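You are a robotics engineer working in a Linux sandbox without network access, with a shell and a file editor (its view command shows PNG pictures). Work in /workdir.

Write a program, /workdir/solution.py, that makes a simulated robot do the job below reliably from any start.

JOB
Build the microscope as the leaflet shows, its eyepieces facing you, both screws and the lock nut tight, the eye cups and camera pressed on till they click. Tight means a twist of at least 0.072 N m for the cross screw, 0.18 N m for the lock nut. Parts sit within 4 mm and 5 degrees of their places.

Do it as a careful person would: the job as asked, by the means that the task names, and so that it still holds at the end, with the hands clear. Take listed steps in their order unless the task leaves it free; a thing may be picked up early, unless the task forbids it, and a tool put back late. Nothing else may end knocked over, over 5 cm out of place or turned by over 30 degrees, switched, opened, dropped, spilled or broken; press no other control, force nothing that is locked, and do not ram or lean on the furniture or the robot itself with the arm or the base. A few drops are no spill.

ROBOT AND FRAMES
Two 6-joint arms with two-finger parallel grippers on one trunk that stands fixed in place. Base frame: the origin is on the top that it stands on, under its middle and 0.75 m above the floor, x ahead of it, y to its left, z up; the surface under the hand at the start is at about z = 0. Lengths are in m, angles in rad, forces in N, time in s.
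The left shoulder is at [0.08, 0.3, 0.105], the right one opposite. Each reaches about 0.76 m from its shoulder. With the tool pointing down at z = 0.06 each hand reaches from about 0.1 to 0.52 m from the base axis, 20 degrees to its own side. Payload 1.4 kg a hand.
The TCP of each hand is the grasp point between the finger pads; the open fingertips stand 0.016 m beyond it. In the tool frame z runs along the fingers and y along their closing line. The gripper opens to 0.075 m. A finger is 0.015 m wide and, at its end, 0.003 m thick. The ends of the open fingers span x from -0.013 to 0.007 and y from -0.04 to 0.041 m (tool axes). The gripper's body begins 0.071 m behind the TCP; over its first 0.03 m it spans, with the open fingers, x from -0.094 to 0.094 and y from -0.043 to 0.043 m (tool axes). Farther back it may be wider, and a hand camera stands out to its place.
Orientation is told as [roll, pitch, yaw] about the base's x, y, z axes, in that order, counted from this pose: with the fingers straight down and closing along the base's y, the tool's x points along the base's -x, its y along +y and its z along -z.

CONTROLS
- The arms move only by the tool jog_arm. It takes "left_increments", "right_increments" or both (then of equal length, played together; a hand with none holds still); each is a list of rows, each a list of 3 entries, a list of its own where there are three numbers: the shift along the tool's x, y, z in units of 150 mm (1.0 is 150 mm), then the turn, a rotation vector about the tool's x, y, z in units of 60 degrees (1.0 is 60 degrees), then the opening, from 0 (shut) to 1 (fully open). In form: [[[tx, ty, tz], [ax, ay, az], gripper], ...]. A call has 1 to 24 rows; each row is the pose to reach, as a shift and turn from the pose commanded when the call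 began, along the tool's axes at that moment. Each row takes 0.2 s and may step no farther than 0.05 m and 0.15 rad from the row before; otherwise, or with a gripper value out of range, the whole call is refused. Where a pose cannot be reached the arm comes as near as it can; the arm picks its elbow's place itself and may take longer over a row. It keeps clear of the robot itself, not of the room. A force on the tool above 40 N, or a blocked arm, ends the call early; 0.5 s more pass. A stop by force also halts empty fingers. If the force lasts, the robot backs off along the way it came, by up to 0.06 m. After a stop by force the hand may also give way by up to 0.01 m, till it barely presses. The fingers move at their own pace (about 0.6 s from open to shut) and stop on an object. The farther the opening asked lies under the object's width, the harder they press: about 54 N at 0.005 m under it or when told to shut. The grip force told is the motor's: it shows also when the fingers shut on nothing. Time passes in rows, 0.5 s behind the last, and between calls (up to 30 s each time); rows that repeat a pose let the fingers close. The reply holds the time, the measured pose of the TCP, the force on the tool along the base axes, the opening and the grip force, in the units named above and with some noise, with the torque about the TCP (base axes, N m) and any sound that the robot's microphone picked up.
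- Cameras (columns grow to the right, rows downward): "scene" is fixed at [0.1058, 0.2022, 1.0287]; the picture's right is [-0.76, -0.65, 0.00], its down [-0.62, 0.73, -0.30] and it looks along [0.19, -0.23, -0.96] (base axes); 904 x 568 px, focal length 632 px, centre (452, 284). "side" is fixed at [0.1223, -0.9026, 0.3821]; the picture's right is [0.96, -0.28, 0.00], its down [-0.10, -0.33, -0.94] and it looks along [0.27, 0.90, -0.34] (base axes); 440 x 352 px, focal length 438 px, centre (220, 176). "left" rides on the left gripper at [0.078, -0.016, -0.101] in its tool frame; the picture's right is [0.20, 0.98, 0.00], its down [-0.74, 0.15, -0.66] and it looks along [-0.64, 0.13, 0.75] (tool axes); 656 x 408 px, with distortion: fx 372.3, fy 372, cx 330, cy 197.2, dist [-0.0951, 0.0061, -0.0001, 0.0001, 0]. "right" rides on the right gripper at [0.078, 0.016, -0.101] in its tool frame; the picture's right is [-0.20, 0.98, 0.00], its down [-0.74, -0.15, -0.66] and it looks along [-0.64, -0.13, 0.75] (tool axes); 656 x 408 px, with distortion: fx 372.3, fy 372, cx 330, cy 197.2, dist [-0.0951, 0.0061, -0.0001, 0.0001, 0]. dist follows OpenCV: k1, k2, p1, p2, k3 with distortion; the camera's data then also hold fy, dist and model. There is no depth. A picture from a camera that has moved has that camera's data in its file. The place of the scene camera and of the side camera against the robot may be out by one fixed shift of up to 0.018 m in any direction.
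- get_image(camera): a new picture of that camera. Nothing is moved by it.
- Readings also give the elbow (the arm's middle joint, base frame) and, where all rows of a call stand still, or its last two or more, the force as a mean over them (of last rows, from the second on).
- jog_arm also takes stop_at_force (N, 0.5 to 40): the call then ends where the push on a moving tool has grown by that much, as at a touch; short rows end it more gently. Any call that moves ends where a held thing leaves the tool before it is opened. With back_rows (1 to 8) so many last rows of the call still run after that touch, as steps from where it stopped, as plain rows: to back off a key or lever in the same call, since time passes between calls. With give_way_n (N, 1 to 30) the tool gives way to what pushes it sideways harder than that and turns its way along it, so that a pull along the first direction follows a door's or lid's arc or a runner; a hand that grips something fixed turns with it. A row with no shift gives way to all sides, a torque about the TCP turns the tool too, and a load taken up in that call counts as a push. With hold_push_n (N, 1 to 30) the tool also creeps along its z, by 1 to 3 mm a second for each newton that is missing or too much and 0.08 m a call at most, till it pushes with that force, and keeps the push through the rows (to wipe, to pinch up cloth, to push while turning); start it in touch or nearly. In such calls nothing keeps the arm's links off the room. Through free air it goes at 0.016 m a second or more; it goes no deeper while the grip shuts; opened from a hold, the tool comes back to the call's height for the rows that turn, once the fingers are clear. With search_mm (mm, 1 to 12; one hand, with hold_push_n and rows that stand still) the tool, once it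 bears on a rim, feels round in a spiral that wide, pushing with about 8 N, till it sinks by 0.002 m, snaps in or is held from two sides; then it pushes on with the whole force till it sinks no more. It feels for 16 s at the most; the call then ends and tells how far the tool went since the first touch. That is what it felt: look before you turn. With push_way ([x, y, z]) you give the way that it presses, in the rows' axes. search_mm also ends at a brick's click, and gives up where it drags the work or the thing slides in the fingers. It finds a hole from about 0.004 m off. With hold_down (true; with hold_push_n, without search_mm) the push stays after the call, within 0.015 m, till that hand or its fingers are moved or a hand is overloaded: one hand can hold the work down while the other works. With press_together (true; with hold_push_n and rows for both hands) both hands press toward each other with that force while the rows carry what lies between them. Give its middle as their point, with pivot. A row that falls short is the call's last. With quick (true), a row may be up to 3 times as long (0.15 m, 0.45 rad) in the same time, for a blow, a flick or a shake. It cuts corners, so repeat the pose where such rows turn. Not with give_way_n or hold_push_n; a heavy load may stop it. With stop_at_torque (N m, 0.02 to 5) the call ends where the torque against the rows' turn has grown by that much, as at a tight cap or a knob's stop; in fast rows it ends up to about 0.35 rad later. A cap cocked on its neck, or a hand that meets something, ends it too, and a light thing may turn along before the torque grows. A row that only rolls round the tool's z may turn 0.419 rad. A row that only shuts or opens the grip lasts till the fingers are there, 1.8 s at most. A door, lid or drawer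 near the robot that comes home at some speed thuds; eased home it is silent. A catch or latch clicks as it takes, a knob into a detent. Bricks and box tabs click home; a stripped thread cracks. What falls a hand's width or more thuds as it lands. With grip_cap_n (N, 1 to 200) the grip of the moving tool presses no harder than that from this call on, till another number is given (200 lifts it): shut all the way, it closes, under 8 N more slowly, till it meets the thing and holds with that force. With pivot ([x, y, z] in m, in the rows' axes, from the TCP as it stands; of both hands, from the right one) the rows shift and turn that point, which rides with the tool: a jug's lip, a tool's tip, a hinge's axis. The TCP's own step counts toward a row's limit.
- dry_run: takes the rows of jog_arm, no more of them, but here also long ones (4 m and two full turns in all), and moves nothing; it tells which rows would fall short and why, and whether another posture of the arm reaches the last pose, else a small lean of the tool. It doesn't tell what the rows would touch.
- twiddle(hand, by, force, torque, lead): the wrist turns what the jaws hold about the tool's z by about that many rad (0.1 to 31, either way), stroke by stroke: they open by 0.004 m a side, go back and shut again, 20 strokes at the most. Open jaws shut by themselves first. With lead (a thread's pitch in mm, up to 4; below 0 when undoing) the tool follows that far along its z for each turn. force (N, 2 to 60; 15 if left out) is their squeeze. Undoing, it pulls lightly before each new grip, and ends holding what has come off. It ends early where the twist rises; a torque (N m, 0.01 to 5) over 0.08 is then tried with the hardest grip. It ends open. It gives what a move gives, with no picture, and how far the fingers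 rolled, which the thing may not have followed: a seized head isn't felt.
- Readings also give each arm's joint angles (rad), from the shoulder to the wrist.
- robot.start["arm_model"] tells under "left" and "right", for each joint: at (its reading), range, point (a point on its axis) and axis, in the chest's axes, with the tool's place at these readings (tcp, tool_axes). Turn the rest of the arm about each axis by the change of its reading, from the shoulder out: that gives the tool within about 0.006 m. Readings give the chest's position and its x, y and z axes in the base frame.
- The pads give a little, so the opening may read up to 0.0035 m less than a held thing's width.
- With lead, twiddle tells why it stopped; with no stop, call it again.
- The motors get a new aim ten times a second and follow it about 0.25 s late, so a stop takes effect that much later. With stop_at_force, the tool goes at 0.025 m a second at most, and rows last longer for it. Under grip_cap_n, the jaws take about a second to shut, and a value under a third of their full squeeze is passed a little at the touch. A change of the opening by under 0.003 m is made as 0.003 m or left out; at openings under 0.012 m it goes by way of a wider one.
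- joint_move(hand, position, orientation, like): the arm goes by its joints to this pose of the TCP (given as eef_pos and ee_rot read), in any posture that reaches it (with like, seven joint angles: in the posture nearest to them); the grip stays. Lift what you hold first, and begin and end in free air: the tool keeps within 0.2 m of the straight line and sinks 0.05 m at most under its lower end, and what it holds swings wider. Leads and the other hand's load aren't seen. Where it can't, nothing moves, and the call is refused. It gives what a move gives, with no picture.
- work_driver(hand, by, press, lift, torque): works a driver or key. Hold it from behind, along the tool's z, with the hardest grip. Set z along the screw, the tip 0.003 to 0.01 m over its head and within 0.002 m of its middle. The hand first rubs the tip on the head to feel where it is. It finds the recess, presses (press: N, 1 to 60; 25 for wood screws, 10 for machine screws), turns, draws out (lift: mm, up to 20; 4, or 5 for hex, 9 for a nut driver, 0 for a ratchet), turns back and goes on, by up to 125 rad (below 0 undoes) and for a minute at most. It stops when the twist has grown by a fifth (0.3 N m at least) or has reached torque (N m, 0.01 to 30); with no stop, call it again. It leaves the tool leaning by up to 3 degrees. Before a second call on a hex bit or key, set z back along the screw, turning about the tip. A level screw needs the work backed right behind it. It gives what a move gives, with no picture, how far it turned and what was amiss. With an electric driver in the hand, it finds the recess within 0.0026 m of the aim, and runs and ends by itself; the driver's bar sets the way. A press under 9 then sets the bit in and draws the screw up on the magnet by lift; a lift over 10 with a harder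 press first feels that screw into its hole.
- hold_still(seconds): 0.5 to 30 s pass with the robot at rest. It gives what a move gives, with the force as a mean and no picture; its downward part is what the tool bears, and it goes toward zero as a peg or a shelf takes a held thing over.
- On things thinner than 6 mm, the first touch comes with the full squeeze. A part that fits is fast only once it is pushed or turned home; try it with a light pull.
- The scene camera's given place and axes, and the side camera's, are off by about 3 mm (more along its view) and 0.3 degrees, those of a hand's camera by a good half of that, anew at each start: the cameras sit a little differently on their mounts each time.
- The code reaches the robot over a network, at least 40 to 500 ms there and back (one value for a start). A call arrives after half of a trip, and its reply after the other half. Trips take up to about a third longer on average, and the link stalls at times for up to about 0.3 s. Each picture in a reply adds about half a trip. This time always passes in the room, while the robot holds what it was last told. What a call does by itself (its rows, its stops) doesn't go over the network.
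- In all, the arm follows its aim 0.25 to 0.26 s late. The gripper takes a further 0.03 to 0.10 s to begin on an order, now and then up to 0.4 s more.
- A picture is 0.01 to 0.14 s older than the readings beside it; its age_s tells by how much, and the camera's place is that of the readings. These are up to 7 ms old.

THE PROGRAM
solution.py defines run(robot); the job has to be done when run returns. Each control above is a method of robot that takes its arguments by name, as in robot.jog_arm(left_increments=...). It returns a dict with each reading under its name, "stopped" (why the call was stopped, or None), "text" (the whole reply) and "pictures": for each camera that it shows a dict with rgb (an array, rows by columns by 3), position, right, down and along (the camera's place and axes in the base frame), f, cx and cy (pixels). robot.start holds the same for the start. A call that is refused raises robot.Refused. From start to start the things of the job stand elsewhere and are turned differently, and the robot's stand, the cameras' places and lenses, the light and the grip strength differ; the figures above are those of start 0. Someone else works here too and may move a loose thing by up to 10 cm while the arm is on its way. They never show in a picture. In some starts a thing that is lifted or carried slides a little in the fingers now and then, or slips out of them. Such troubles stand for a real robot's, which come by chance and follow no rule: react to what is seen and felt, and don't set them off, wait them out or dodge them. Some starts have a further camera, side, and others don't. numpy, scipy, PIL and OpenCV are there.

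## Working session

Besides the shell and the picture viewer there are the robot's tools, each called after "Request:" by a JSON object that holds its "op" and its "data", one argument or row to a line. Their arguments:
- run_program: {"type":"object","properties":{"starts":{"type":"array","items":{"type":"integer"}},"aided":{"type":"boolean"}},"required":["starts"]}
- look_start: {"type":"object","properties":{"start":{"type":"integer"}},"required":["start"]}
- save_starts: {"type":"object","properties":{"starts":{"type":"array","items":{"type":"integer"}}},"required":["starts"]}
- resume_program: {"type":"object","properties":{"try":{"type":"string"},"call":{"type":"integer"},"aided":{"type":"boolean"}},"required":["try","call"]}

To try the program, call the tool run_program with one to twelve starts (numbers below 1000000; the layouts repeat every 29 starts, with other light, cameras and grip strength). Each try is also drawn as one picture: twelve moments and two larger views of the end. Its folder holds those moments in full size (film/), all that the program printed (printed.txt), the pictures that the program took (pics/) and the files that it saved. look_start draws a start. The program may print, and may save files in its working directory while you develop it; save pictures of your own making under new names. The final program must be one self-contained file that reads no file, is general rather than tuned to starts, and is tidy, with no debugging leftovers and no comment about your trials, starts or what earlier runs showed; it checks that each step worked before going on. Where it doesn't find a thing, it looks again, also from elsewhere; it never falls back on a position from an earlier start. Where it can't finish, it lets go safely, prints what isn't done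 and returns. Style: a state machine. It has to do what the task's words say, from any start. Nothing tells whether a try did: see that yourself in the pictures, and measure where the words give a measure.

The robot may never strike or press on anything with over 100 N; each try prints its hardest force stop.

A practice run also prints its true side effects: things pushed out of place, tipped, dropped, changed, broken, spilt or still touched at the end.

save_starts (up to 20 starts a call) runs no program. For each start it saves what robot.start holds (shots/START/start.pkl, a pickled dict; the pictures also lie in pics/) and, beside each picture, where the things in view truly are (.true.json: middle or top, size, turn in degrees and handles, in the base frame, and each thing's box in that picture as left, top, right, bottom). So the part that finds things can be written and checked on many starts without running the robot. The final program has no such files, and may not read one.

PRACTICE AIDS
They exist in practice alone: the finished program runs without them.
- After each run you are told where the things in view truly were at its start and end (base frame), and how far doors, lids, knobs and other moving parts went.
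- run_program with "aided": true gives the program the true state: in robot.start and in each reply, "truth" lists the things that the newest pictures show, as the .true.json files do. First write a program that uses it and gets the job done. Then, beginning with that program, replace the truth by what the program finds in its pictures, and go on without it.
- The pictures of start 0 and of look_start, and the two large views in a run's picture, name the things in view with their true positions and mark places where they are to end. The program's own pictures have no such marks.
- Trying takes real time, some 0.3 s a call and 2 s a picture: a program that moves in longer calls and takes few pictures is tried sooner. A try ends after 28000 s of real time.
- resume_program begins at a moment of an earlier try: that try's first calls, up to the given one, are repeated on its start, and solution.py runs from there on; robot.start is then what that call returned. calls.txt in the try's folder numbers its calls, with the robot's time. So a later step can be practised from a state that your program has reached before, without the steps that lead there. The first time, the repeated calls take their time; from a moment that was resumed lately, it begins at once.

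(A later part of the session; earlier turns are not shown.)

```bash
cd /workdir; ls; ls src; wc -l src/*.py
```

```text
__pycache__
b0.pkl
b1.pkl
cu
devlib.py
dims.json
dv.py
f1.py
f2.py
f3.py
f4.py
f5.py
fitdev.py
pdev.py
pics
runs
shots
solution.py
src
start0
t1.py
t2.py
t3.py
t4.py
t5.py
t6.py
tab.py
v
views.pkl
vis.py
vt.py
a_geom.py
b_shape.py
c_parts.py
d_picture.py
e_kin.py
f_belief.py
g_world.py
h_space.py
i_plan.py
  124 src/a_geom.py
  185 src/b_shape.py
  140 src/c_parts.py
  204 src/d_picture.py
  116 src/e_kin.py
  167 src/f_belief.py
  102 src/g_world.py
   89 src/h_space.py
  131 src/i_plan.py
 1258 total
```

```bash
cd /workdir/src; cat a_geom.py b_shape.py c_parts.py
```

```text
import math

import cv2
import numpy as np

MM = 1e-3
DEG = math.pi / 180


# ---------------------------------------------------------------------------------------------
# Poses are 4 x 4 matrices.

def rotation(v):
    return cv2.Rodrigues(np.array(v, float))[0]


def rotvec(R):
    v = np.array([R[2, 1] - R[1, 2], R[0, 2] - R[2, 0], R[1, 0] - R[0, 1]]) / 2
    sine, cosine = np.linalg.norm(v), (R[0, 0] + R[1, 1] + R[2, 2] - 1) / 2
    if sine < 1e-4 and cosine < 0:
        return cv2.Rodrigues(np.array(R[:3, :3]))[0].ravel()
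    return v * math.atan2(sine, cosine) / sine if sine > 1e-12 else v


def pose(p=(0, 0, 0), R=None):
    T = np.eye(4)
    T[:3, 3] = p
    if R is not None:
        T[:3, :3] = R
    return T


def shift(x, y, z):
    return pose((x, y, z))


def mm(x, y, z):
    return pose((x * MM, y * MM, z * MM))


def rx(a):
    c, s = math.cos(a), math.sin(a)
    return np.array([[1, 0, 0, 0], [0, c, -s, 0], [0, s, c, 0], [0, 0, 0, 1]])


def ry(a):
    c, s = math.cos(a), math.sin(a)
    return np.array([[c, 0, s, 0], [0, 1, 0, 0], [-s, 0, c, 0], [0, 0, 0, 1]])


def rz(a):
    c, s = math.cos(a), math.sin(a)
    return np.array([[c, -s, 0, 0], [s, c, 0, 0], [0, 0, 1, 0], [0, 0, 0, 1]])


def inv(T):
    return pose(-T[:3, :3].T @ T[:3, 3], T[:3, :3].T)


def apply(T, points):
    return np.asarray(points) @ T[:3, :3].T + T[:3, 3]


def moved(T, balls):
    """Rows of x, y, z and radius, carried by a pose."""
    return np.hstack([apply(T, balls[:, :3]), balls[:, 3:]])


def nudge(x):
    """The pose made of a shift x[:3] and a rotation vector x[3:]."""
    return pose(x[:3], rotation(x[3:]))


def twist(T):
    """The inverse of nudge."""
    return np.r_[T[:3, 3], rotvec(T)]


def adjoint(T):
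    """Carries small motions from the frame T into the frame that T is given in."""
    R, (x, y, z) = T[:3, :3], T[:3, 3]
    A = np.zeros((6, 6))
    A[:3, :3] = A[3:, 3:] = R
    A[:3, 3:] = np.array([[0, -z, y], [z, 0, -x], [-y, x, 0]]) @ R
    return A


def between(A, B, share):
    return A @ nudge(twist(inv(A) @ B) * share)


def unit(v):
    return v / np.maximum(np.linalg.norm(v, axis=-1, keepdims=True), 1e-12)


def norm(v):
    return float(np.linalg.norm(v))


def wrap(a, period=2 * math.pi):
    return (a + period / 2) % period - period / 2


def yaw_of(T):
    return math.atan2(T[1, 0] - T[0, 1], T[0, 0] + T[1, 1])


def angle_between(a, b):
    return math.atan2(norm(np.cross(a, b)), float(np.dot(a, b)))


def turn_onto(a, b):
    """The least rotation that takes the direction a to the direction b."""
    return pose(R=rotation(unit(np.cross(a, b)) * angle_between(a, b)))


def about(point, T):
    """The rotation T carried out about a point."""
    return pose(point) @ T @ pose(-np.asarray(point))


def spread(metres, degrees):
    """A covariance of shifts and turns, from one or three deviations for each."""
    return np.diag(np.r_[np.broadcast_to(metres, 3), np.broadcast_to(degrees, 3) * DEG] ** 2)
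from a_geom import *
# ---------------------------------------------------------------------------------------------
# Shapes are made of boxes and tubes.

WOOD, WHITE, BLACK, GREY, STEEL, RED, BLUE, YELLOW, LENS, GREEN, PINE = range(11)
ALBEDO = np.array([(160, 120, 75), (195, 195, 180), (48, 46, 45), (85, 87, 88), (140, 135, 125),
                   (160, 40, 30), (30, 70, 140), (210, 175, 50), (30, 55, 80), (50, 100, 50),
                   (175, 140, 80)], float)
CORNERS = np.array([(x, y, z) for x in (-1, 1) for y in (-1, 1) for z in (-1, 1)])
WALL_SHADE = np.array([0.74, 0.68, 0.62])


class Solid:
    """A box or a tube along z, perhaps with a hole through it. Sizes are given in millimetres."""

    def __init__(self, colour, z, box=None, d=None, hole=None, bore=None, at=(0, 0), frame=None,
                 bevel=0.0, corner=0.0, weight=1.0, ends=(1, -1)):
        self.colour, self.bevel, self.weight, self.ends = colour, bevel * MM, weight, ends
        self.T = (np.eye(4) if frame is None else frame) @ mm(at[0], at[1], (z[0] + z[1]) / 2)
        self.back = inv(self.T)
        self.height = (z[1] - z[0]) * MM / 2
        self.round = box is None
        self.outer = np.array((d, d) if self.round else box) * MM / 2
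        hole = (bore, bore) if bore else hole
        self.inner = None if hole is None else np.array(hole) * MM / 2
        self.corner = self.outer[0] if self.round else corner * MM
        self.counts = {}

    def count(self, key, value):
        return self.counts.setdefault(key, int(round(value)))

    def span(self, o, d, half):
        """Where rays enter and leave the endless prism with these half sizes."""
        if self.round:
            a, b = np.maximum(d[:, 0] ** 2 + d[:, 1] ** 2, 1e-12), d[:, :2] @ o[:2]
            square = b * b - a * (o[:2] @ o[:2] - half[0] ** 2)
            root, met = np.sqrt(np.abs(square)), square > 0
            near, far = (-b - root) / a, (-b + root) / a
        else:
            t0, t1 = (-half - o[:2]) / d[:, :2], (half - o[:2]) / d[:, :2]
            near, far = np.minimum(t0, t1), np.maximum(t0, t1)
            near, far = np.maximum(near[:, 0], near[:, 1]), np.minimum(far[:, 0], far[:, 1])
            met = near < far
        return np.where(met, near, np.inf), np.where(met, far, -np.inf)

    def hit(self, eye, rays):
        """The depth at which rays meet the solid, and the face: 0 an end, 1 or 2 a wall, 5 or 6 inside."""
        o, d = apply(self.back, eye), rays @ self.T[:3, :3] + 1e-12
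        enter, leave = self.span(o, d, self.outer)
        z0, z1 = (-self.height - o[2]) / d[:, 2], (self.height - o[2]) / d[:, 2]
        cap = np.minimum(z0, z1)
        t, far = np.maximum(enter, cap), np.minimum(leave, np.maximum(z0, z1))
        face, half = (enter > cap).astype(int), self.outer
        if self.inner is not None:
            enter, leave = self.span(o, d, self.inner)
            inside = (t > enter) & (t < leave)
            t, face = np.where(inside, leave, t), np.where(inside, 5, face)
            half = np.where(inside[:, None], self.inner, self.outer)
        t = np.where((t < far) & (t > 0), t, np.inf)
        if not self.round:
            p = np.abs(o[:2] + d[:, :2] * np.minimum(t, 9)[:, None])
            if self.corner > 2 * MM:
                over = np.maximum(p - self.outer + self.corner, 0)
                t = np.where((face == 0) & (np.hypot(over[:, 0], over[:, 1]) > self.corner), np.inf, t)
            p = p / half
            face = face + ((face > 0) & (p[:, 1] > p[:, 0]))
        return t, face

    def distance(self, points):
        """The distance from points to the solid; below 0 inside."""
        p = np.abs(apply(self.back, points))
        z = p[:, 2] - self.height
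        if self.round:
            r = np.hypot(p[:, 0], p[:, 1])
            side = r - self.corner if self.inner is None else np.maximum(r - self.corner, self.inner[0] - r)
        else:
            x, y = (p[:, :2] - self.outer + self.corner).T
            side = np.hypot(np.maximum(x, 0), np.maximum(y, 0)) + np.minimum(np.maximum(x, y), 0) - self.corner
        return np.hypot(np.maximum(side, 0), np.maximum(z, 0)) + np.minimum(np.maximum(side, z), 0)

    def skin(self, step):
        """Points over the outer walls and the ends."""
        P = self.rim(self.outer, self.corner, step, "skin")[0]
        zs = np.linspace(-self.height, self.height, int(2 * self.height / step) + 2)
        return apply(self.T, [(*p, z) for p in P for z in zs] + [(0, 0, zs[0]), (0, 0, zs[-1])])

    def rim(self, half, corner, step, key):
        """Points and outward normals round a rounded rectangle."""
        points, normals, core = [], [], half - corner
        for k, n in enumerate(np.array([(1.0, 0), (0, 1), (-1, 0), (0, -1)])):
            t = np.array([-n[1], n[0]])
            length = abs(core @ t)
            m = self.count((key, k % 2), 2 * length / step)
            points += [n * abs(half @ n) + t * length * ((2 * i + 1) / m - 1) for i in range(m)]
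            normals += [n] * m
            m = self.count(key, max(1.57 * corner / step, 3) if self.round or corner > 2 * MM else 0)
            for a in (k + (np.arange(m) + 0.5) / max(m, 1)) * math.pi / 2:
                normals.append(np.array([math.cos(a), math.sin(a)]))
                points.append(core * np.sign(n + t) + normals[-1] * corner)
        return np.array(points), np.array(normals)

    def edges(self, step):
        """Rows of a point, the normals of its two faces and the bevel, along the sharp edges."""
        rims = [(self.outer, self.corner, 1)]
        if self.inner is not None:
            rims.append((self.inner, self.inner[0] if self.round else 0.0, -1))
        rows = []
        for half, corner, sign in rims:
            P, N = self.rim(half, corner, step, sign)
            one = np.ones((len(P), 1))
            for up in self.ends:
                rows.append(np.hstack([P, up * self.height * one, sign * N, 0 * one, 0 * N, up * one,
                                       self.bevel * (sign > 0) * one]))
        if not self.round:
            m = self.count("z", max(2 * self.height / step, 1))
            rows.append([[sx * self.outer[0], sy * self.outer[1], self.height * ((2 * i + 1) / m - 1),
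                          sx, 0, 0, 0, sy, 0, max(self.corner, self.bevel)]
                         for sx in (1, -1) for sy in (1, -1) for i in range(m)])
        rows, R = np.vstack(rows), self.T[:3, :3]
        return np.hstack([apply(self.T, rows[:, :3]), rows[:, 3:6] @ R.T, rows[:, 6:9] @ R.T, rows[:, 9:]])

    def limbs(self, eye, step):
        """Points and tangents of the two lines along which a tube's wall turns away from the eye."""
        o, r, length = apply(self.back, eye), self.corner, max(self.height - self.bevel, 0)
        m = self.count("z", 2 * length / step)
        spread = math.acos(r / max(math.hypot(o[0], o[1]), 1.001 * r))
        a = np.repeat(math.atan2(o[1], o[0]) + np.array([spread, -spread]), m)
        z = np.tile(length * ((2 * np.arange(m) + 1) / max(m, 1) - 1), 2)
        return apply(self.T, np.c_[r * np.cos(a), r * np.sin(a), z]), np.tile(self.T[:3, 2], (2 * m, 1))


class Shape:
    """A rigid body made of solids, with samples every step millimetres along their edges."""

    def __init__(self, solids, step=1.5):
        self.solids, self.step = solids, step * MM
        rows = [solid.edges(self.step) for solid in solids]
        self.owner = np.repeat(np.arange(len(solids)), [len(r) for r in rows])
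        self.rows = np.vstack(rows)
        corners = np.vstack([apply(s.T, np.array([*s.outer, s.height]) * CORNERS) for s in solids])
        self.low, self.high = corners.min(0), corners.max(0)
        self.centre = (self.low + self.high) / 2
        self.radius = np.linalg.norm(corners - self.centre, axis=1).max()

    def distance(self, points):
        return np.min([solid.distance(points) for solid in self.solids], 0)

    def outline(self, eye):
        """Edge points, tangents, owning solids and weights as seen from eye."""
        P, n1, n2, bevel = self.rows[:, :3], self.rows[:, 3:6], self.rows[:, 6:9], self.rows[:, 9:]
        view, tangent = unit(eye - P), np.cross(n1, n2)
        front1, front2 = (n1 * view).sum(1) > 0, (n2 * view).sum(1) > 0
        crease = front1 & front2
        out = unit(np.cross(tangent, view))
        out *= np.sign((out * (n1 + n2)).sum(1))[:, None]
        out[crease] = unit(n1 + n2)[crease]
        weight = (front1 | front2) * np.where(crease, np.where(bevel[:, 0] > 2.5 * MM, 0.0, 0.7), 1.0)
        pieces = [(P + bevel * (out - n1 - n2), tangent, self.owner, weight)]
        for i, solid in enumerate(self.solids):
            if solid.round:
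                P, tangent = solid.limbs(eye, self.step)
                pieces.append((P, tangent, np.full(len(P), i), np.ones(len(P))))
        P, tangent, owner, weight = (np.concatenate(x) for x in zip(*pieces))
        return P, tangent, owner, weight * np.array([solid.weight for solid in self.solids])[owner]


def cast(bodies, rays):
    """What camera rays meet first of the (shape, pose in the camera) pairs.

    Gives the depth, and rows of body, solid, face and colour."""
    depth, what = np.full(len(rays), np.inf), np.tile([-1, -1, 0, WOOD], (len(rays), 1))
    length = np.linalg.norm(rays, axis=1)
    for k, (shape, T) in enumerate(bodies):
        c = apply(T, shape.centre)
        near = np.flatnonzero(c @ c - (rays @ c / length) ** 2 < (shape.radius + MM) ** 2)
        if len(near) == 0:
            continue
        eye, local = inv(T)[:3, 3], rays[near] @ T[:3, :3]
        for i, solid in enumerate(shape.solids):
            t, face = solid.hit(eye, local)
            front = t < depth[near] - 1e-5
            j = near[front]
            depth[j], what[j] = t[front], (k, i, 0, solid.colour)
            what[j, 2] = face[front]
    return depth, what
from b_shape import *
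# ---------------------------------------------------------------------------------------------
# The kit. Each part stands on its z = 0; its front is toward -y.

DOWN = np.diag([-1.0, 1, -1, 1])
LEANS = (0, 8, 16, 24, 32, 40, 48, 56, 64, 72)


class Grip:
    """The tool's pose in a part's frame, and the width between the pads."""

    def __init__(self, T, width, cost, lean):
        self.T, self.width, self.cost, self.lean = T, width, cost, lean
        self.opening = min(width + 18 * MM, 75 * MM)


def pinch(point, headings, width, cost=0.0, spots=((-1, 6),)):
    """Grips that close on a point of a part. A heading is the way the fingers lean; they close across it.

    A spot is the place (x, z) on the pads, in the tool frame, that meets the point."""
    return [Grip(mm(*point) @ rz(heading * DEG) @ ry(-lean * DEG) @ DOWN @ rz(flip) @ mm(-x, 0, -z), width * MM,
                 cost + 0.01 * z, lean)
            for heading in headings for lean in LEANS for flip in (0, math.pi) for x, z in spots]


class Kind:
    """A kind of thing: its shape, how many turns leave it alike (0: all), its mass and its grips."""

    def __init__(self, name, solids, folds, mass=0.0, grips=(), step=1.5, squeeze=200, rest=np.eye(4)):
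        self.name, self.shape, self.folds, self.mass = name, Shape(solids, step), folds, mass
        self.grips, self.squeeze, self.rest = list(grips), squeeze, rest
        self.turns = [rz(2 * math.pi * k / (folds or 24)) for k in range(folds or 24)]
        self.skin = np.vstack([solid.skin(6 * self.shape.step) for solid in solids])
        self.reach = np.hypot(self.skin[:, 0], self.skin[:, 1]).max()


def dots(z, d, x, y=0):
    """A pair of dark holes in a face."""
    return [Solid(BLACK, (z - 1, z + 0.05), d=d, at=(s * x, y), weight=3, ends=(1,)) for s in (1, -1)]


def sleeve(colour, height):
    return Solid(colour, (0, height), box=(36, 32), hole=(24.5, 20.5), bevel=0.6)


SIDES, ENDS, ROUND = (90, -90), (0, 180), range(0, 360, 30)
TIPS = ((0, 12), (4, 12.5), (-3, 12.5))
OCULAR = mm(0, -50, 52) @ rx(45 * DEG)

BASE = Kind("base", [
    Solid(WHITE, (2.7, 18), box=(160, 200), corner=10.5, bevel=1.1),
    Solid(WHITE, (18, 21), d=69.5, bore=60.4, at=(0, -30), weight=0.5),
    Solid(WHITE, (18, 21), box=(91, 47), hole=(84.4, 40.3), at=(0, 60), weight=0.5), *dots(18, 4.2, 32, 60),
    *(Solid(GREY, (18, 28.8), d=5, at=(x, -6), bevel=1) for x in (46, -46))], 1, 1.0, step=2.5)
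DISC = Kind("stage disc", [Solid(BLACK, (0, 7), d=60, bevel=0.5)], 0, 0.03,
            pinch((0, 0, 5.5), [0], 60, spots=((0, 12.7), (4, 13), (-3, 13))))
CLIP = Kind("stage clip", [
    Solid(STEEL, (0, 17), d=12, bevel=0.4), Solid(BLACK, (16, 17.05), d=4.8, weight=2, ends=(1,)),
    Solid(STEEL, (7.4, 8.2), box=(29, 8.1), at=(19.5, 0), ends=(1,))], 1, 0.01,
    pinch((0, 0, 11), ENDS, 12, spots=((0, 9),)) + pinch((0, 0, 14), ROUND, 12, 0.3, TIPS[:1]), step=1)
COLUMN = Kind("column", [
    Solid(STEEL, (0, 6), box=(84, 40), bevel=0.3, ends=(1,)), Solid(STEEL, (6, 165.5), box=(24, 20), bevel=0.4),
    Solid(STEEL, (165.5, 177.5), d=7.5), *dots(6, 5.2, 32)], 2, 0.4,
    [g for z, cost in ((150, 0), (120, 0), (90, 0.1), (60, 0.4))
     for g in pinch((0, 0, z), [0], 20, cost) + pinch((0, 0, z), [90], 24, cost)], step=2)
SCREW = Kind("screw", [Solid(STEEL, (0, 14.3), d=5, bevel=0.6), Solid(STEEL, (14.3, 18), d=8.2, bevel=0.8)], 0, 0.004,
             pinch((0, 0, 16), [0], 8.5, spots=((0, 13.5), (4, 13.5), (-3, 13.5))), step=0.8)
LONG = Kind("long spacer", [sleeve(BLACK, 70)], 2, 0.06,
            [g for z in (58, 45) for g in pinch((0, 0, z), [0], 32) + pinch((0, 0, z), [90], 36)])
LAMP = Kind("ring lamp", [
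    sleeve(GREY, 20), Solid(GREY, (0, 13.5), box=(22, 32), at=(0, -31.5), bevel=0.5),
    Solid(GREY, (0, 16), d=90, bore=56, at=(0, -90), bevel=0.5),
    Solid(YELLOW, (15, 16.1), d=78, bore=68, at=(0, -90), weight=0.6)], 1, 0.15,
    pinch((0, -31, 8), SIDES, 22, spots=((-1, 10), (-3, 10))) + pinch((0, -6, 11), SIDES, 36, 0.3), step=2)
SHORT = Kind("short spacer", [sleeve(RED, 20)], 2, 0.02, pinch((0, 0, 12), [0], 32) + pinch((0, 0, 12), [90], 36))
FOCUS = Kind("focus arm", [
    sleeve(WHITE, 50), Solid(WHITE, (0, 46), box=(38, 39), at=(0, -36.7), bevel=3),
    Solid(WHITE, (0, 15.8), d=64, bore=51, at=(0, -90), bevel=0.5),
    *(Solid(BLACK, (18.8, 33), d=32.4, frame=mm(0, -36.8, 24.3) @ ry(a * DEG), bevel=1) for a in SIDES)], 1, 0.25,
    pinch((0, -37, 27), SIDES, 66, spots=((-1, 4),)) + pinch((0, -2, 38), SIDES, 36, 0.2))
NUT = Kind("lock nut", [Solid(BLACK, (0, 16), d=32.3, bevel=1)], 0, 0.02, pinch((0, 0, 9), [0], 32, spots=((0, 11),)))
BARREL = Kind("zoom barrel", [
    Solid(BLACK, (0, 43.7), d=49.3, bevel=1), Solid(WHITE, (43.7, 56), d=58.3, bevel=0.5),
    Solid(BLACK, (56, 74.2), d=58.6, bevel=0.3), Solid(WHITE, (74.2, 91.5), d=58.3, bevel=2),
    Solid(STEEL, (91.5, 101.8), d=35.8, bevel=1), Solid(LENS, (101, 101.9), d=23.7, ends=(1,))], 0, 0.3,
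    pinch((0, 0, 78), [0], 58))
HEAD = Kind("binocular head", [
    Solid(WHITE, (0, 37.8), box=(56.5, 52.5), bevel=2), Solid(STEEL, (37.8, 47.7), d=20, at=(0, 8), bevel=1),
    Solid(WHITE, (-48, -28), box=(92, 27), frame=OCULAR, bevel=2),
    *(Solid(BLACK, (-28, 0), d=28.2, bore=23.6, at=(x, 0), frame=OCULAR, bevel=0.3) for x in (31, -31))], 1, 0.25,
    pinch((0, 12, 27), SIDES, 56) + pinch((0, 8, 43.5), ROUND, 20, 0.5, TIPS[:1]))
EYEPIECE = Kind("eyepiece", [
    Solid(STEEL, (0, 20), d=23, bevel=0.6), Solid(BLACK, (20, 44.3), d=27.6, bevel=1.2),
    Solid(YELLOW, (25.2, 27.8), d=27.9, weight=0.5), Solid(LENS, (43, 44.5), d=18, ends=(1,))], 0, 0.03,
    pinch((0, 0, 34), [0], 27.6))
CUP = Kind("eye cup", [Solid(BLUE, (0, 16), d=34, bore=27.7, bevel=1), Solid(BLUE, (10, 12), d=28.6, bore=19.6)], 0, 0.01,
           pinch((0, 0, 9), [0], 34, spots=((0, 10),)))
TUBE = Kind("camera tube", [Solid(STEEL, (0, 33.7), d=30, bevel=1), Solid(BLACK, (33.7, 41), d=21.6, bevel=1)], 0, 0.04,
            pinch((0, 0, 23), [0], 30))
CAMERA = Kind("camera", [
    Solid(BLUE, (0, 8), d=32), Solid(BLUE, (8, 44.5), box=(40.6, 40.6), bevel=2),
    Solid(BLACK, (43, 44.6), box=(15.8, 5.7), weight=2, ends=(1,))], 2, 0.05, pinch((0, 0, 30), (0, 90), 40))

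BLOCK = Kind("wooden block", [Solid(PINE, (0, 11.3), box=(64, 24), bevel=0.4), *dots(11.3, 4.9, 18)], 2)
SHAFT = mm(0, 0, 13.5) @ ry(90 * DEG)
DRIVER = Kind("screwdriver", [
    Solid(BLACK, (-52, 30), d=27, frame=SHAFT, bevel=3), Solid(GREEN, (30, 52), d=26, frame=SHAFT, bevel=3),
    Solid(STEEL, (52, 137), d=6, frame=SHAFT)], 1)


class Step:
    """A part's place on another one, and how deep it goes into or over it."""

    def __init__(self, name, kind, carrier, seat, depth, finish="set"):
        self.name, self.kind, self.carrier, self.seat = name, kind, carrier, seat
        self.depth, self.finish = depth * MM, finish


SWING = math.atan2(24, 46)
STEPS = [
    Step("stage disc", DISC, "base", mm(0, -30, 18), 3),
    Step("left clip", CLIP, "base", mm(-46, -6, 18) @ rz(-SWING), 11),
    Step("right clip", CLIP, "base", mm(46, -6, 18) @ rz(math.pi + SWING), 11),
    Step("column", COLUMN, "base", mm(0, 60, 18), 3),
    Step("left screw", SCREW, "base", mm(-32, 60, 9.7), 14.3, "screw"),
    Step("right screw", SCREW, "base", mm(32, 60, 9.7), 14.3, "screw"),
    Step("long spacer", LONG, "column", mm(0, 0, 6), 159.5),
    Step("ring lamp", LAMP, "column", mm(0, 0, 76), 89.5),
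    Step("short spacer", SHORT, "column", mm(0, 0, 96), 69.5),
    Step("focus arm", FOCUS, "column", mm(0, 0, 116), 49.5),
    Step("lock nut", NUT, "column", mm(0, 0, 166), 11.5, "screw"),
    Step("zoom barrel", BARREL, "focus arm", mm(0, -90, -28), 44),
    Step("binocular head", HEAD, "focus arm", mm(0, -90, 63.7), 10),
    Step("left eyepiece", EYEPIECE, "binocular head", OCULAR @ mm(-31, 0, -20), 20),
    Step("right eyepiece", EYEPIECE, "binocular head", OCULAR @ mm(31, 0, -20), 20),
    Step("left eye cup", CUP, "binocular head", OCULAR @ mm(-31, 0, 16), 8, "click"),
    Step("right eye cup", CUP, "binocular head", OCULAR @ mm(31, 0, 16), 8, "click"),
    Step("camera tube", TUBE, "binocular head", mm(0, 8, 37.8), 10),
    Step("camera", CAMERA, "binocular head", mm(0, 8, 71.5), 7.5, "click"),
]
```

```bash
cd /workdir/src; cat d_picture.py e_kin.py
```

```text
from c_parts import *
# ---------------------------------------------------------------------------------------------
# Pictures, and how a shape's edges are matched to them.


class Picture:
    def __init__(self, data):
        self.rgb = np.asarray(data["rgb"])
        self.f = np.array([data["f"], data.get("fy", data["f"])], float)
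        self.c = np.array([data["cx"], data["cy"]], float) - 0.5
        self.k = np.zeros(2) if data.get("dist") is None else np.array(data["dist"][:2], float)
        u, _, v = np.linalg.svd(np.array([data["right"], data["down"], data["along"]], float).T)
        self.told = pose(data["position"], u @ v)
        self.image = cv2.GaussianBlur(self.rgb.astype(np.float32), (0, 0), 0.7)
        self.free = np.zeros(self.rgb.shape[:2], np.uint8)
        self.free[2:-2, 2:-2] = 1
        self.slopes = {}

    def project(self, P):
        x = P[..., :2] / np.maximum(P[..., 2:], 1e-3)
        r = np.minimum((x * x).sum(-1, keepdims=True), 2.5)
        return x * (1 + self.k[0] * r + self.k[1] * r * r) * self.f + self.c

    def rays(self, uv):
        x = bent = (np.asarray(uv, float) - self.c) / self.f
        for _ in range(5 if self.k.any() else 0):
            r = (x * x).sum(-1, keepdims=True)
            x = bent / (1 + self.k[0] * r + self.k[1] * r * r)
        return np.concatenate([x, np.ones_like(x[..., :1])], -1)

    def sample(self, image, uv, how=cv2.INTER_LINEAR):
        uv = np.asarray(uv, np.float32)
        if uv.ndim == 2:
            return self.sample(image, uv[None], how)[0] if len(uv) else image[0, :0]
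        return cv2.remap(image, uv[..., 0], uv[..., 1], how)

    def shows(self, uv):
        return self.sample(self.free, uv, cv2.INTER_NEAREST) > 0

    def cover(self, points, margin):
        """Marks the hull of these points (camera frame) as hidden."""
        points = points[points[:, 2] > 0.01]
        if len(points) > 2:
            hull = cv2.convexHull(np.round(self.project(points)).clip(-9999, 9999).astype(np.int32))
            cv2.fillConvexPoly(self.free, hull, 0)
            cv2.polylines(self.free, [hull], True, 0, 2 * margin)

    def cover_balls(self, balls):
        balls = balls[(balls[:, 2] > 0.03) & (np.hypot(balls[:, 0], balls[:, 1]) < 1.5 * balls[:, 2])]
        for uv, (_, _, z, radius) in zip(self.project(balls[:, :3]), balls):
            cv2.circle(self.free, (int(uv[0]), int(uv[1])), int((radius + 7 * MM) * self.f[0] / z + 1), 0, -1)

    def may_show(self, centre, radius):
        reach = (self.c + 40) / self.f * 1.12 * centre[2] + 1.5 * radius
        return centre[2] > 0 and bool((np.abs(centre[:2]) < reach).all())

    def gradients(self, scale):
        if scale not in self.slopes:
            image = cv2.GaussianBlur(self.image, (0, 0), 0.6 * scale)
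            gain = self.free[..., None] * (1 + scale / 3) / 8 / (image.mean(-1, keepdims=True) + 40)
            self.slopes[scale] = [cv2.Sobel(image, -1, *d) * gain.astype(np.float32) for d in ((1, 0), (0, 1))]
        return self.slopes[scale]


class Edges:
    """The samples of one body's edges that a picture should show."""

    def __init__(self, picture, bodies, k):
        shape, T = bodies[k]
        P, tangent, owner, weight = shape.outline(inv(T)[:3, 3])
        seen = apply(T, P)
        uv = picture.project(seen)
        along = (picture.project(seen + 1e-4 * tangent @ T[:3, :3].T) - uv) / 1e-4
        weight = weight * np.minimum(np.linalg.norm(along, axis=1) * shape.step / 3, 1.0)
        j = np.flatnonzero((weight > 0) & (seen[:, 2] > 0.02) & picture.shows(uv))
        normal = unit(along[j])[:, ::-1] * [1, -1]
        depth, what = cast(bodies, picture.rays(np.vstack([uv[j] - normal, uv[j] + normal])))
        depth, what, z = np.minimum(depth, 9).reshape(2, -1), what.reshape(2, -1, 4), seen[j, 2]
        slack = 3 * MM + 5 * z / picture.f[0]
        own = (what[..., 0] == k) & (what[..., 1] == owner[j]) & (np.abs(depth - z) < slack)
        alike = (what[0][:, [0, 2, 3]] == what[1][:, [0, 2, 3]]).all(1) & (np.abs(depth[0] - depth[1]) < slack)
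        keep = own.any(0) & (depth.min(0) > z - slack) & ~alike
        self.index = j[keep]
        self.P, self.uv, self.normal = P[self.index], uv[self.index], normal[keep]
        colour = what[:, keep, 3]
        look = ALBEDO[colour] * np.where(what[:, keep, 2:3] > 0, WALL_SHADE, 1.0)
        self.signed = (np.linalg.norm(look[1] - look[0], axis=1) > 45) & (colour != STEEL).all(0)
        self.step = unit(look[1] - look[0])
        self.weight = weight[self.index] * np.where(self.signed | (colour[0] != colour[1]), 1.0, 0.4)

    def follow(self, picture, T):
        self.uv = picture.project(apply(T, self.P))

    def strength(self, slope, rows=slice(None)):
        """How well colour slopes (samples, places, 3) across the samples suit the edges expected."""
        size = np.sqrt((slope * slope).sum(-1))
        agree = (slope * self.step[rows, None]).sum(-1) / (size + 1e-6)
        return size * np.where(self.signed[rows, None], np.clip(0.6 + 0.8 * agree, 0.15, 1.0), 1.0)

    def match(self, picture, reach):
        """Offsets in pixels, along the normals, to the likeliest edges, and the trust in each."""
        half = int(4 * reach + 4)
        u = np.arange(-half, half + 1) * 0.5
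        line = self.uv[:, None] + u[None, :, None] * self.normal[:, None]
        aside = self.normal[:, None, ::-1] * [1, -1]
        profile = sum(picture.sample(picture.image, line + k * aside) for k in (-1, 0, 1)) / 3
        slope = self.strength(profile[:, 2:] - profile[:, :-2])
        peak = (slope[:, 1:-1] >= slope[:, :-2]) & (slope[:, 1:-1] > slope[:, 2:]) & picture.shows(line[:, 2:-2])
        contrast = slope[:, 1:-1] / (profile[:, 2:-2].mean(-1) + 40)
        k = np.argmax(peak * contrast / (contrast + 0.12) * np.exp(-0.5 * (u[2:-2] / reach) ** 2), 1)
        i = np.arange(len(k))
        a, b, c = slope[i, k], slope[i, k + 1], slope[i, k + 2]
        offset = u[k + 2] + 0.5 * np.clip((a - c) / (2 * (a - 2 * b + c) - 1e-9), -1, 1)
        return offset, peak[i, k] * contrast[i, k] ** 2 / (contrast[i, k] ** 2 + 0.06 ** 2)

    def scores(self, picture, shifts, scale, most=160):
        """How well the samples lie on edges under each of these shifts in the picture."""
        total = np.cumsum(self.weight)
        rows = np.unique(np.searchsorted(total, (np.arange(most) + 0.5) / most * total[-1]))
        at, n = self.uv[rows, None] + shifts, self.normal[rows, None]
        gx, gy = (picture.sample(g, at) for g in picture.gradients(scale))
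        across = self.strength(gx * n[..., :1] + gy * n[..., 1:], rows)
        across = np.maximum(across - np.linalg.norm(gx * n[..., 1:] - gy * n[..., :1], axis=-1), 0)
        return (across / (across + 0.08)).mean(0)

    def jacobian(self, picture, T):
        """How the samples move along their normals as the body shifts and turns in its own axes."""
        seen = apply(T, self.P)
        g = np.stack([((picture.project(seen + d) - self.uv) * self.normal).sum(1) for d in np.eye(3) * 1e-5], 1)
        g = g @ T[:3, :3] / 1e-5
        return np.hstack([g, np.cross(self.P, g)])


class Fit:
    """A body's pose in a camera, fitted to a picture's edges under a prior covariance."""

    def __init__(self, picture, bodies, prior):
        self.picture, self.bodies, self.prior = picture, bodies, prior
        self.shape, self.guess = bodies[0]
        self.quality, self.misfit, self.x = 0.0, 0.0, np.zeros(6)
        self.edges = Edges(picture, bodies, 0)
        self.amount = self.edges.weight.sum()

    def solve(self):
        results = [self.refine(x, reach) for x, reach in self.candidates()]
        self.quality, self.misfit, self.x, self.H, self.b = max(results, key=lambda r: r[0] - 0.004 * r[1])
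        self.T = self.guess @ nudge(self.x)
        return self

    def candidates(self):
        """Searches the prior for starting points: by shifts in the picture and by its widest other mode."""
        edges, picture, prior = self.edges, self.picture, self.prior
        J = edges.jacobian(picture, self.guess)
        bend = (J.T * edges.weight) @ J / self.amount
        if np.trace(bend @ prior) < 1.0:
            return [(self.x, 2.0)]
        middle = edges.P.mean(0)
        moved = np.array([apply(self.guess @ nudge(d), middle) for d in np.eye(7, 6) * 1e-5])
        A = (picture.project(moved[:6]) - picture.project(moved[6])).T / 1e-5
        S = A @ prior @ A.T + 0.25 * np.eye(2)
        K = prior @ A.T @ np.linalg.inv(S)
        root = np.linalg.cholesky(prior - K @ A @ prior + 1e-12 * np.eye(6))
        size, modes = np.linalg.eigh(root.T @ bend @ root)
        width = np.minimum(3.5 * np.sqrt(np.diag(S)), 70)
        scale = 1 if width.max() < 14 else 2 if width.max() < 36 else 3
        shifts = np.stack(np.meshgrid(*(np.arange(-(w // scale), w // scale + 1) * scale for w in width)), -1)
        shifts = shifts.reshape(-1, 2)
        cost = (shifts @ np.linalg.inv(S) * shifts).sum(1)
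        shifts, cost = shifts[cost < 14], cost[cost < 14]
        count = min(int(3 * math.sqrt(size[-1]) / (1.2 * scale)), 5)
        found = []
        for amount in np.arange(-count, count + 1) * 3 / (count + 0.5):
            x = root @ modes[:, -1] * amount
            edges.follow(picture, self.guess @ nudge(x))
            score = edges.scores(picture, shifts, scale) - 0.003 * (cost + amount ** 2)
            found.append((score.max(), x + K @ shifts[score.argmax()]))
        found.sort(key=lambda f: -f[0])
        return [(x, 1.5 + scale + min(math.sqrt(size[-2]), 3)) for _, x in found[:2]]

    def refine(self, x, reach):
        picture, firmness = self.picture, np.linalg.inv(self.prior + 1e-12 * np.eye(6))
        for i, r in enumerate(np.geomspace(reach, 1.1, 3 if reach <= 2 else 5)):
            T = self.guess @ nudge(x)
            edges = self.edges if reach <= 2 else Edges(picture, [(self.shape, T)] + self.bodies[1:], 0) if i % 3 == 0 else edges
            if edges.weight.sum() < 0.3 * self.amount:
                return 0.0, 0.0, x, np.zeros((6, 6)), np.zeros(6)
            edges.follow(picture, T)
            offset, trust = edges.match(picture, r)
            J, step = edges.jacobian(picture, T), np.zeros(6)
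            for _ in range(3):
                weight = trust * edges.weight * 2.5 / r ** 2 / (1 + (2 * (offset - J @ step) / r) ** 2) ** 2
                H, b = (J.T * weight) @ J, (J.T * weight) @ (offset + J @ x)
                step = np.linalg.solve(H + firmness, b) - x
            x = x + step
        hits = trust * (np.abs(offset - J @ step) < 1.1)
        return hits @ edges.weight / edges.weight.sum(), x @ firmness @ x, x, H, b

    def information(self):
        """The fit as a measurement, no finer than the models and the lens are."""
        centre = self.shape.centre
        error = 0.1 * MM + 0.12 * norm(apply(self.T, centre)) / self.picture.f[0]
        A = adjoint(pose(centre))
        damping = np.linalg.inv(np.eye(6) + self.H @ A @ spread(error, error / self.shape.radius / DEG) @ A.T)
        return damping @ self.H, damping @ self.b
from d_picture import *
# ---------------------------------------------------------------------------------------------
# The arms' kinematics. Joints: azimuth, shoulder, elbow, wrist pitch, wrist yaw, roll.

HANDS = ("right", "left")
ROOT = {"right": np.array([0.06, -0.3, 0.105]), "left": np.array([0.06, 0.3, 0.105])}
UPPER_ARM, FOREARM, WRIST, HAND, HAND_OFFSET, SHOULDER_OFFSET = 0.264, 0.2522, 0.0739, 0.1666, 0.044, 0.02
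ELBOW_BEND = 0.2402
JOINT_LOW = np.array([-2.3, -1.0, 0.45, -1.5359, -1.5359, -2.0595])
JOINT_HIGH = np.array([2.3, 2.0595, 2.75, 1.5359, 1.5359, 2.0595])
MOUNT = {"right": nudge([0.0777, 0.0161, -0.101, -0.5147, -0.633, 1.690])}
MOUNT["left"] = np.diag([1, -1, 1, 1]) @ MOUNT["right"] @ np.diag([-1, 1, 1, 1])


def links(hand, q):
    """The frames of the turret, upper arm, forearm, wrist link, hand and tool."""
    turret = pose(ROOT[hand]) @ rz(q[0])
    upper = turret @ shift(SHOULDER_OFFSET, 0, 0) @ ry(q[1])
    fore = upper @ shift(0, 0, UPPER_ARM) @ ry(q[2] - ELBOW_BEND)
    wrist = fore @ shift(0, 0, FOREARM) @ ry(q[3] + ELBOW_BEND)
    palm = wrist @ shift(0, 0, WRIST) @ rx(-q[4])
    return turret, upper, fore, wrist, palm, palm @ rz(q[5]) @ shift(HAND_OFFSET, 0, HAND)


def forward(hand, q):
    return links(hand, q)[5]


def joint_motions(hand, q):
    """The tool's small motion, in its own axes, for a turn of each joint."""
    frames = links(hand, q)
    back = inv(frames[5])
    axes = ((0, 5, 1), (1, 4, 1), (2, 4, 1), (3, 4, 1), (4, 3, -1), (4, 5, 1))
    return np.stack([sign * adjoint(back @ frames[link])[:, axis] for link, axis, sign in axes], 1)


def inverse(hand, T):
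    """The joint angles for a tool pose, or None where it is too far."""
    x, y, z = T[:3, 3] - HAND * T[:3, 2] - HAND_OFFSET * T[:3, 0] - ROOT[hand]
    azimuth = math.atan2(y, x)
    local = rz(-azimuth) @ T
    yaw = math.asin(max(-1.0, min(1.0, local[1, 2])))
    pitch = wrap(math.atan2(local[0, 2], local[2, 2]) - 2.5) + 2.5
    r, h = math.hypot(x, y) - SHOULDER_OFFSET - WRIST * math.sin(pitch), z - WRIST * math.cos(pitch)
    cosine = (r * r + h * h - UPPER_ARM ** 2 - FOREARM ** 2) / (2 * UPPER_ARM * FOREARM)
    if abs(cosine) > 1:
        return None
    bend = math.acos(cosine)
    shoulder = math.atan2(r, h) - math.atan2(FOREARM * math.sin(bend), UPPER_ARM + FOREARM * cosine)
    rolled = rx(yaw) @ ry(-pitch) @ local
    elbow = bend + ELBOW_BEND
    return np.array([azimuth, shoulder, elbow, pitch - shoulder - elbow, yaw, math.atan2(rolled[1, 0], rolled[0, 0])])


def joint_room(q):
    """How far the joints are from their nearest limit."""
    return -1.0 if q is None else float(min((q - JOINT_LOW).min(), (JOINT_HIGH - q).min()))


def told_pose(reply, hand):
    roll, pitch, yaw = reply[hand + "_ee_rot"]
    return pose(reply[hand + "_eef_pos"]) @ rz(yaw) @ ry(pitch) @ rx(roll) @ DOWN


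def finger_hulls(hand, opening):
    """Convex pieces of the gripper that the hand's camera sees, in the tool frame."""
    tip = [(7.5, 0, 16), (7.5, 2.5, 16), (-6, 0, 17), (-6, 2.5, 17), (7.5, 6.3, -10), (7.5, 0.5, -10), (-24, 0, -10)]
    blade = [(7.5, 6.3, -10), (7.5, 0.5, -10), (-24, 0, -10), (-60, 0, -52), (7, 3, -52), (6.5, 24, -49),
             (6, 24.2, -59), (6, 24, -75), (6, 3, -75), (-60, 0, -75)]
    rack = [(x, y, z) for x in (6.5, -8) for y in (24, -35) for z in (-59.5, -80)]
    rail = [(x, y, z) for x in (3, -45) for y in (-52, 52) for z in (-67, -85)]
    side = -1 if hand == "right" else 1
    pieces = [(np.array(piece) * MM + [0, opening / 2, 0]) * [1, s, 1] for piece in (tip, blade) for s in (1, -1)]
    return pieces + [(np.array(rack) * MM + [0, opening / 2, 0]) * [1, side, 1], np.array(rail) * MM]


def grid(xs, ys, zs):
    return np.stack(np.meshgrid(xs, ys, zs), -1).reshape(-1, 3)


def finger_points():
    """Points over the finger on the side of +y, its inner face at y = 0."""
    points = []
    for z in (16, 12, 7, 1, -6, -14, -23, -32, -41, -50, -59):
        back, thick = np.interp(-z, (-16, 10, 35, 58), (-6, -19, -38, -94)), np.interp(-z, (-16, 10, 50), (3, 6.5, 24))
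        xs = np.linspace(7, back, max(int((7 - back) / (5 if z > -10 else 9)), 2) + 1)
        points += [(x, 0, z) for x in xs] + [(x, thick, z) for x in xs]
    return np.array(points) * MM


def hand_balls(hand, opening):
    """Rows of x, y, z and radius for the two fingers, then for the rest of the hand, in the tool frame."""
    finger = np.c_[FINGER + (0, opening / 2, 0), np.maximum(-FINGER[:, 2], 0) * 0.03]
    return np.vstack([finger, finger * (1, -1, 1, 1), PALM[hand]])


def palm_balls(hand):
    """Rows of x, y, z and radius that cover the gripper's body and its camera, in the tool frame."""
    side = 1 if hand == "right" else -1
    rail = [(*p, 10) for p in grid(np.linspace(-84, -3, 7), np.linspace(-43, 43, 7), (-69, -80))]
    motor = [(-44, 0, z, 36) for z in (-105, -130, -155)]
    camera = [(x, 16 * side, z, r) for x, z, r in ((78, -101, 17), (85, -109, 17), (58, -110, 11), (42, -112, 11), (26, -112, 11), (10, -112, 11))]
    return np.array(rail + motor + camera) * MM


def arm_balls(frames):
    """Rows of x, y, z and radius that cover the upper arm, the forearm and the wrist."""
    _, upper, fore, wrist, palm, _ = frames
    places = np.array([T[:3, 3] for T in (upper, fore, wrist, palm)])
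    return np.c_[np.vstack([ARM_SHARES @ places, apply(palm, (-0.065, 0, 0))]), ARM_RADII]


FINGER = finger_points()
PALM = {hand: palm_balls(hand) for hand in HANDS}
ARM_SHARES = np.array([np.roll((1 - s, s, 0, 0), k) for k, n in enumerate((5, 6, 2)) for s in np.arange(1, n + 1) / n])
ARM_RADII = np.array([0.055] * 11 + [0.045] * 3)
```

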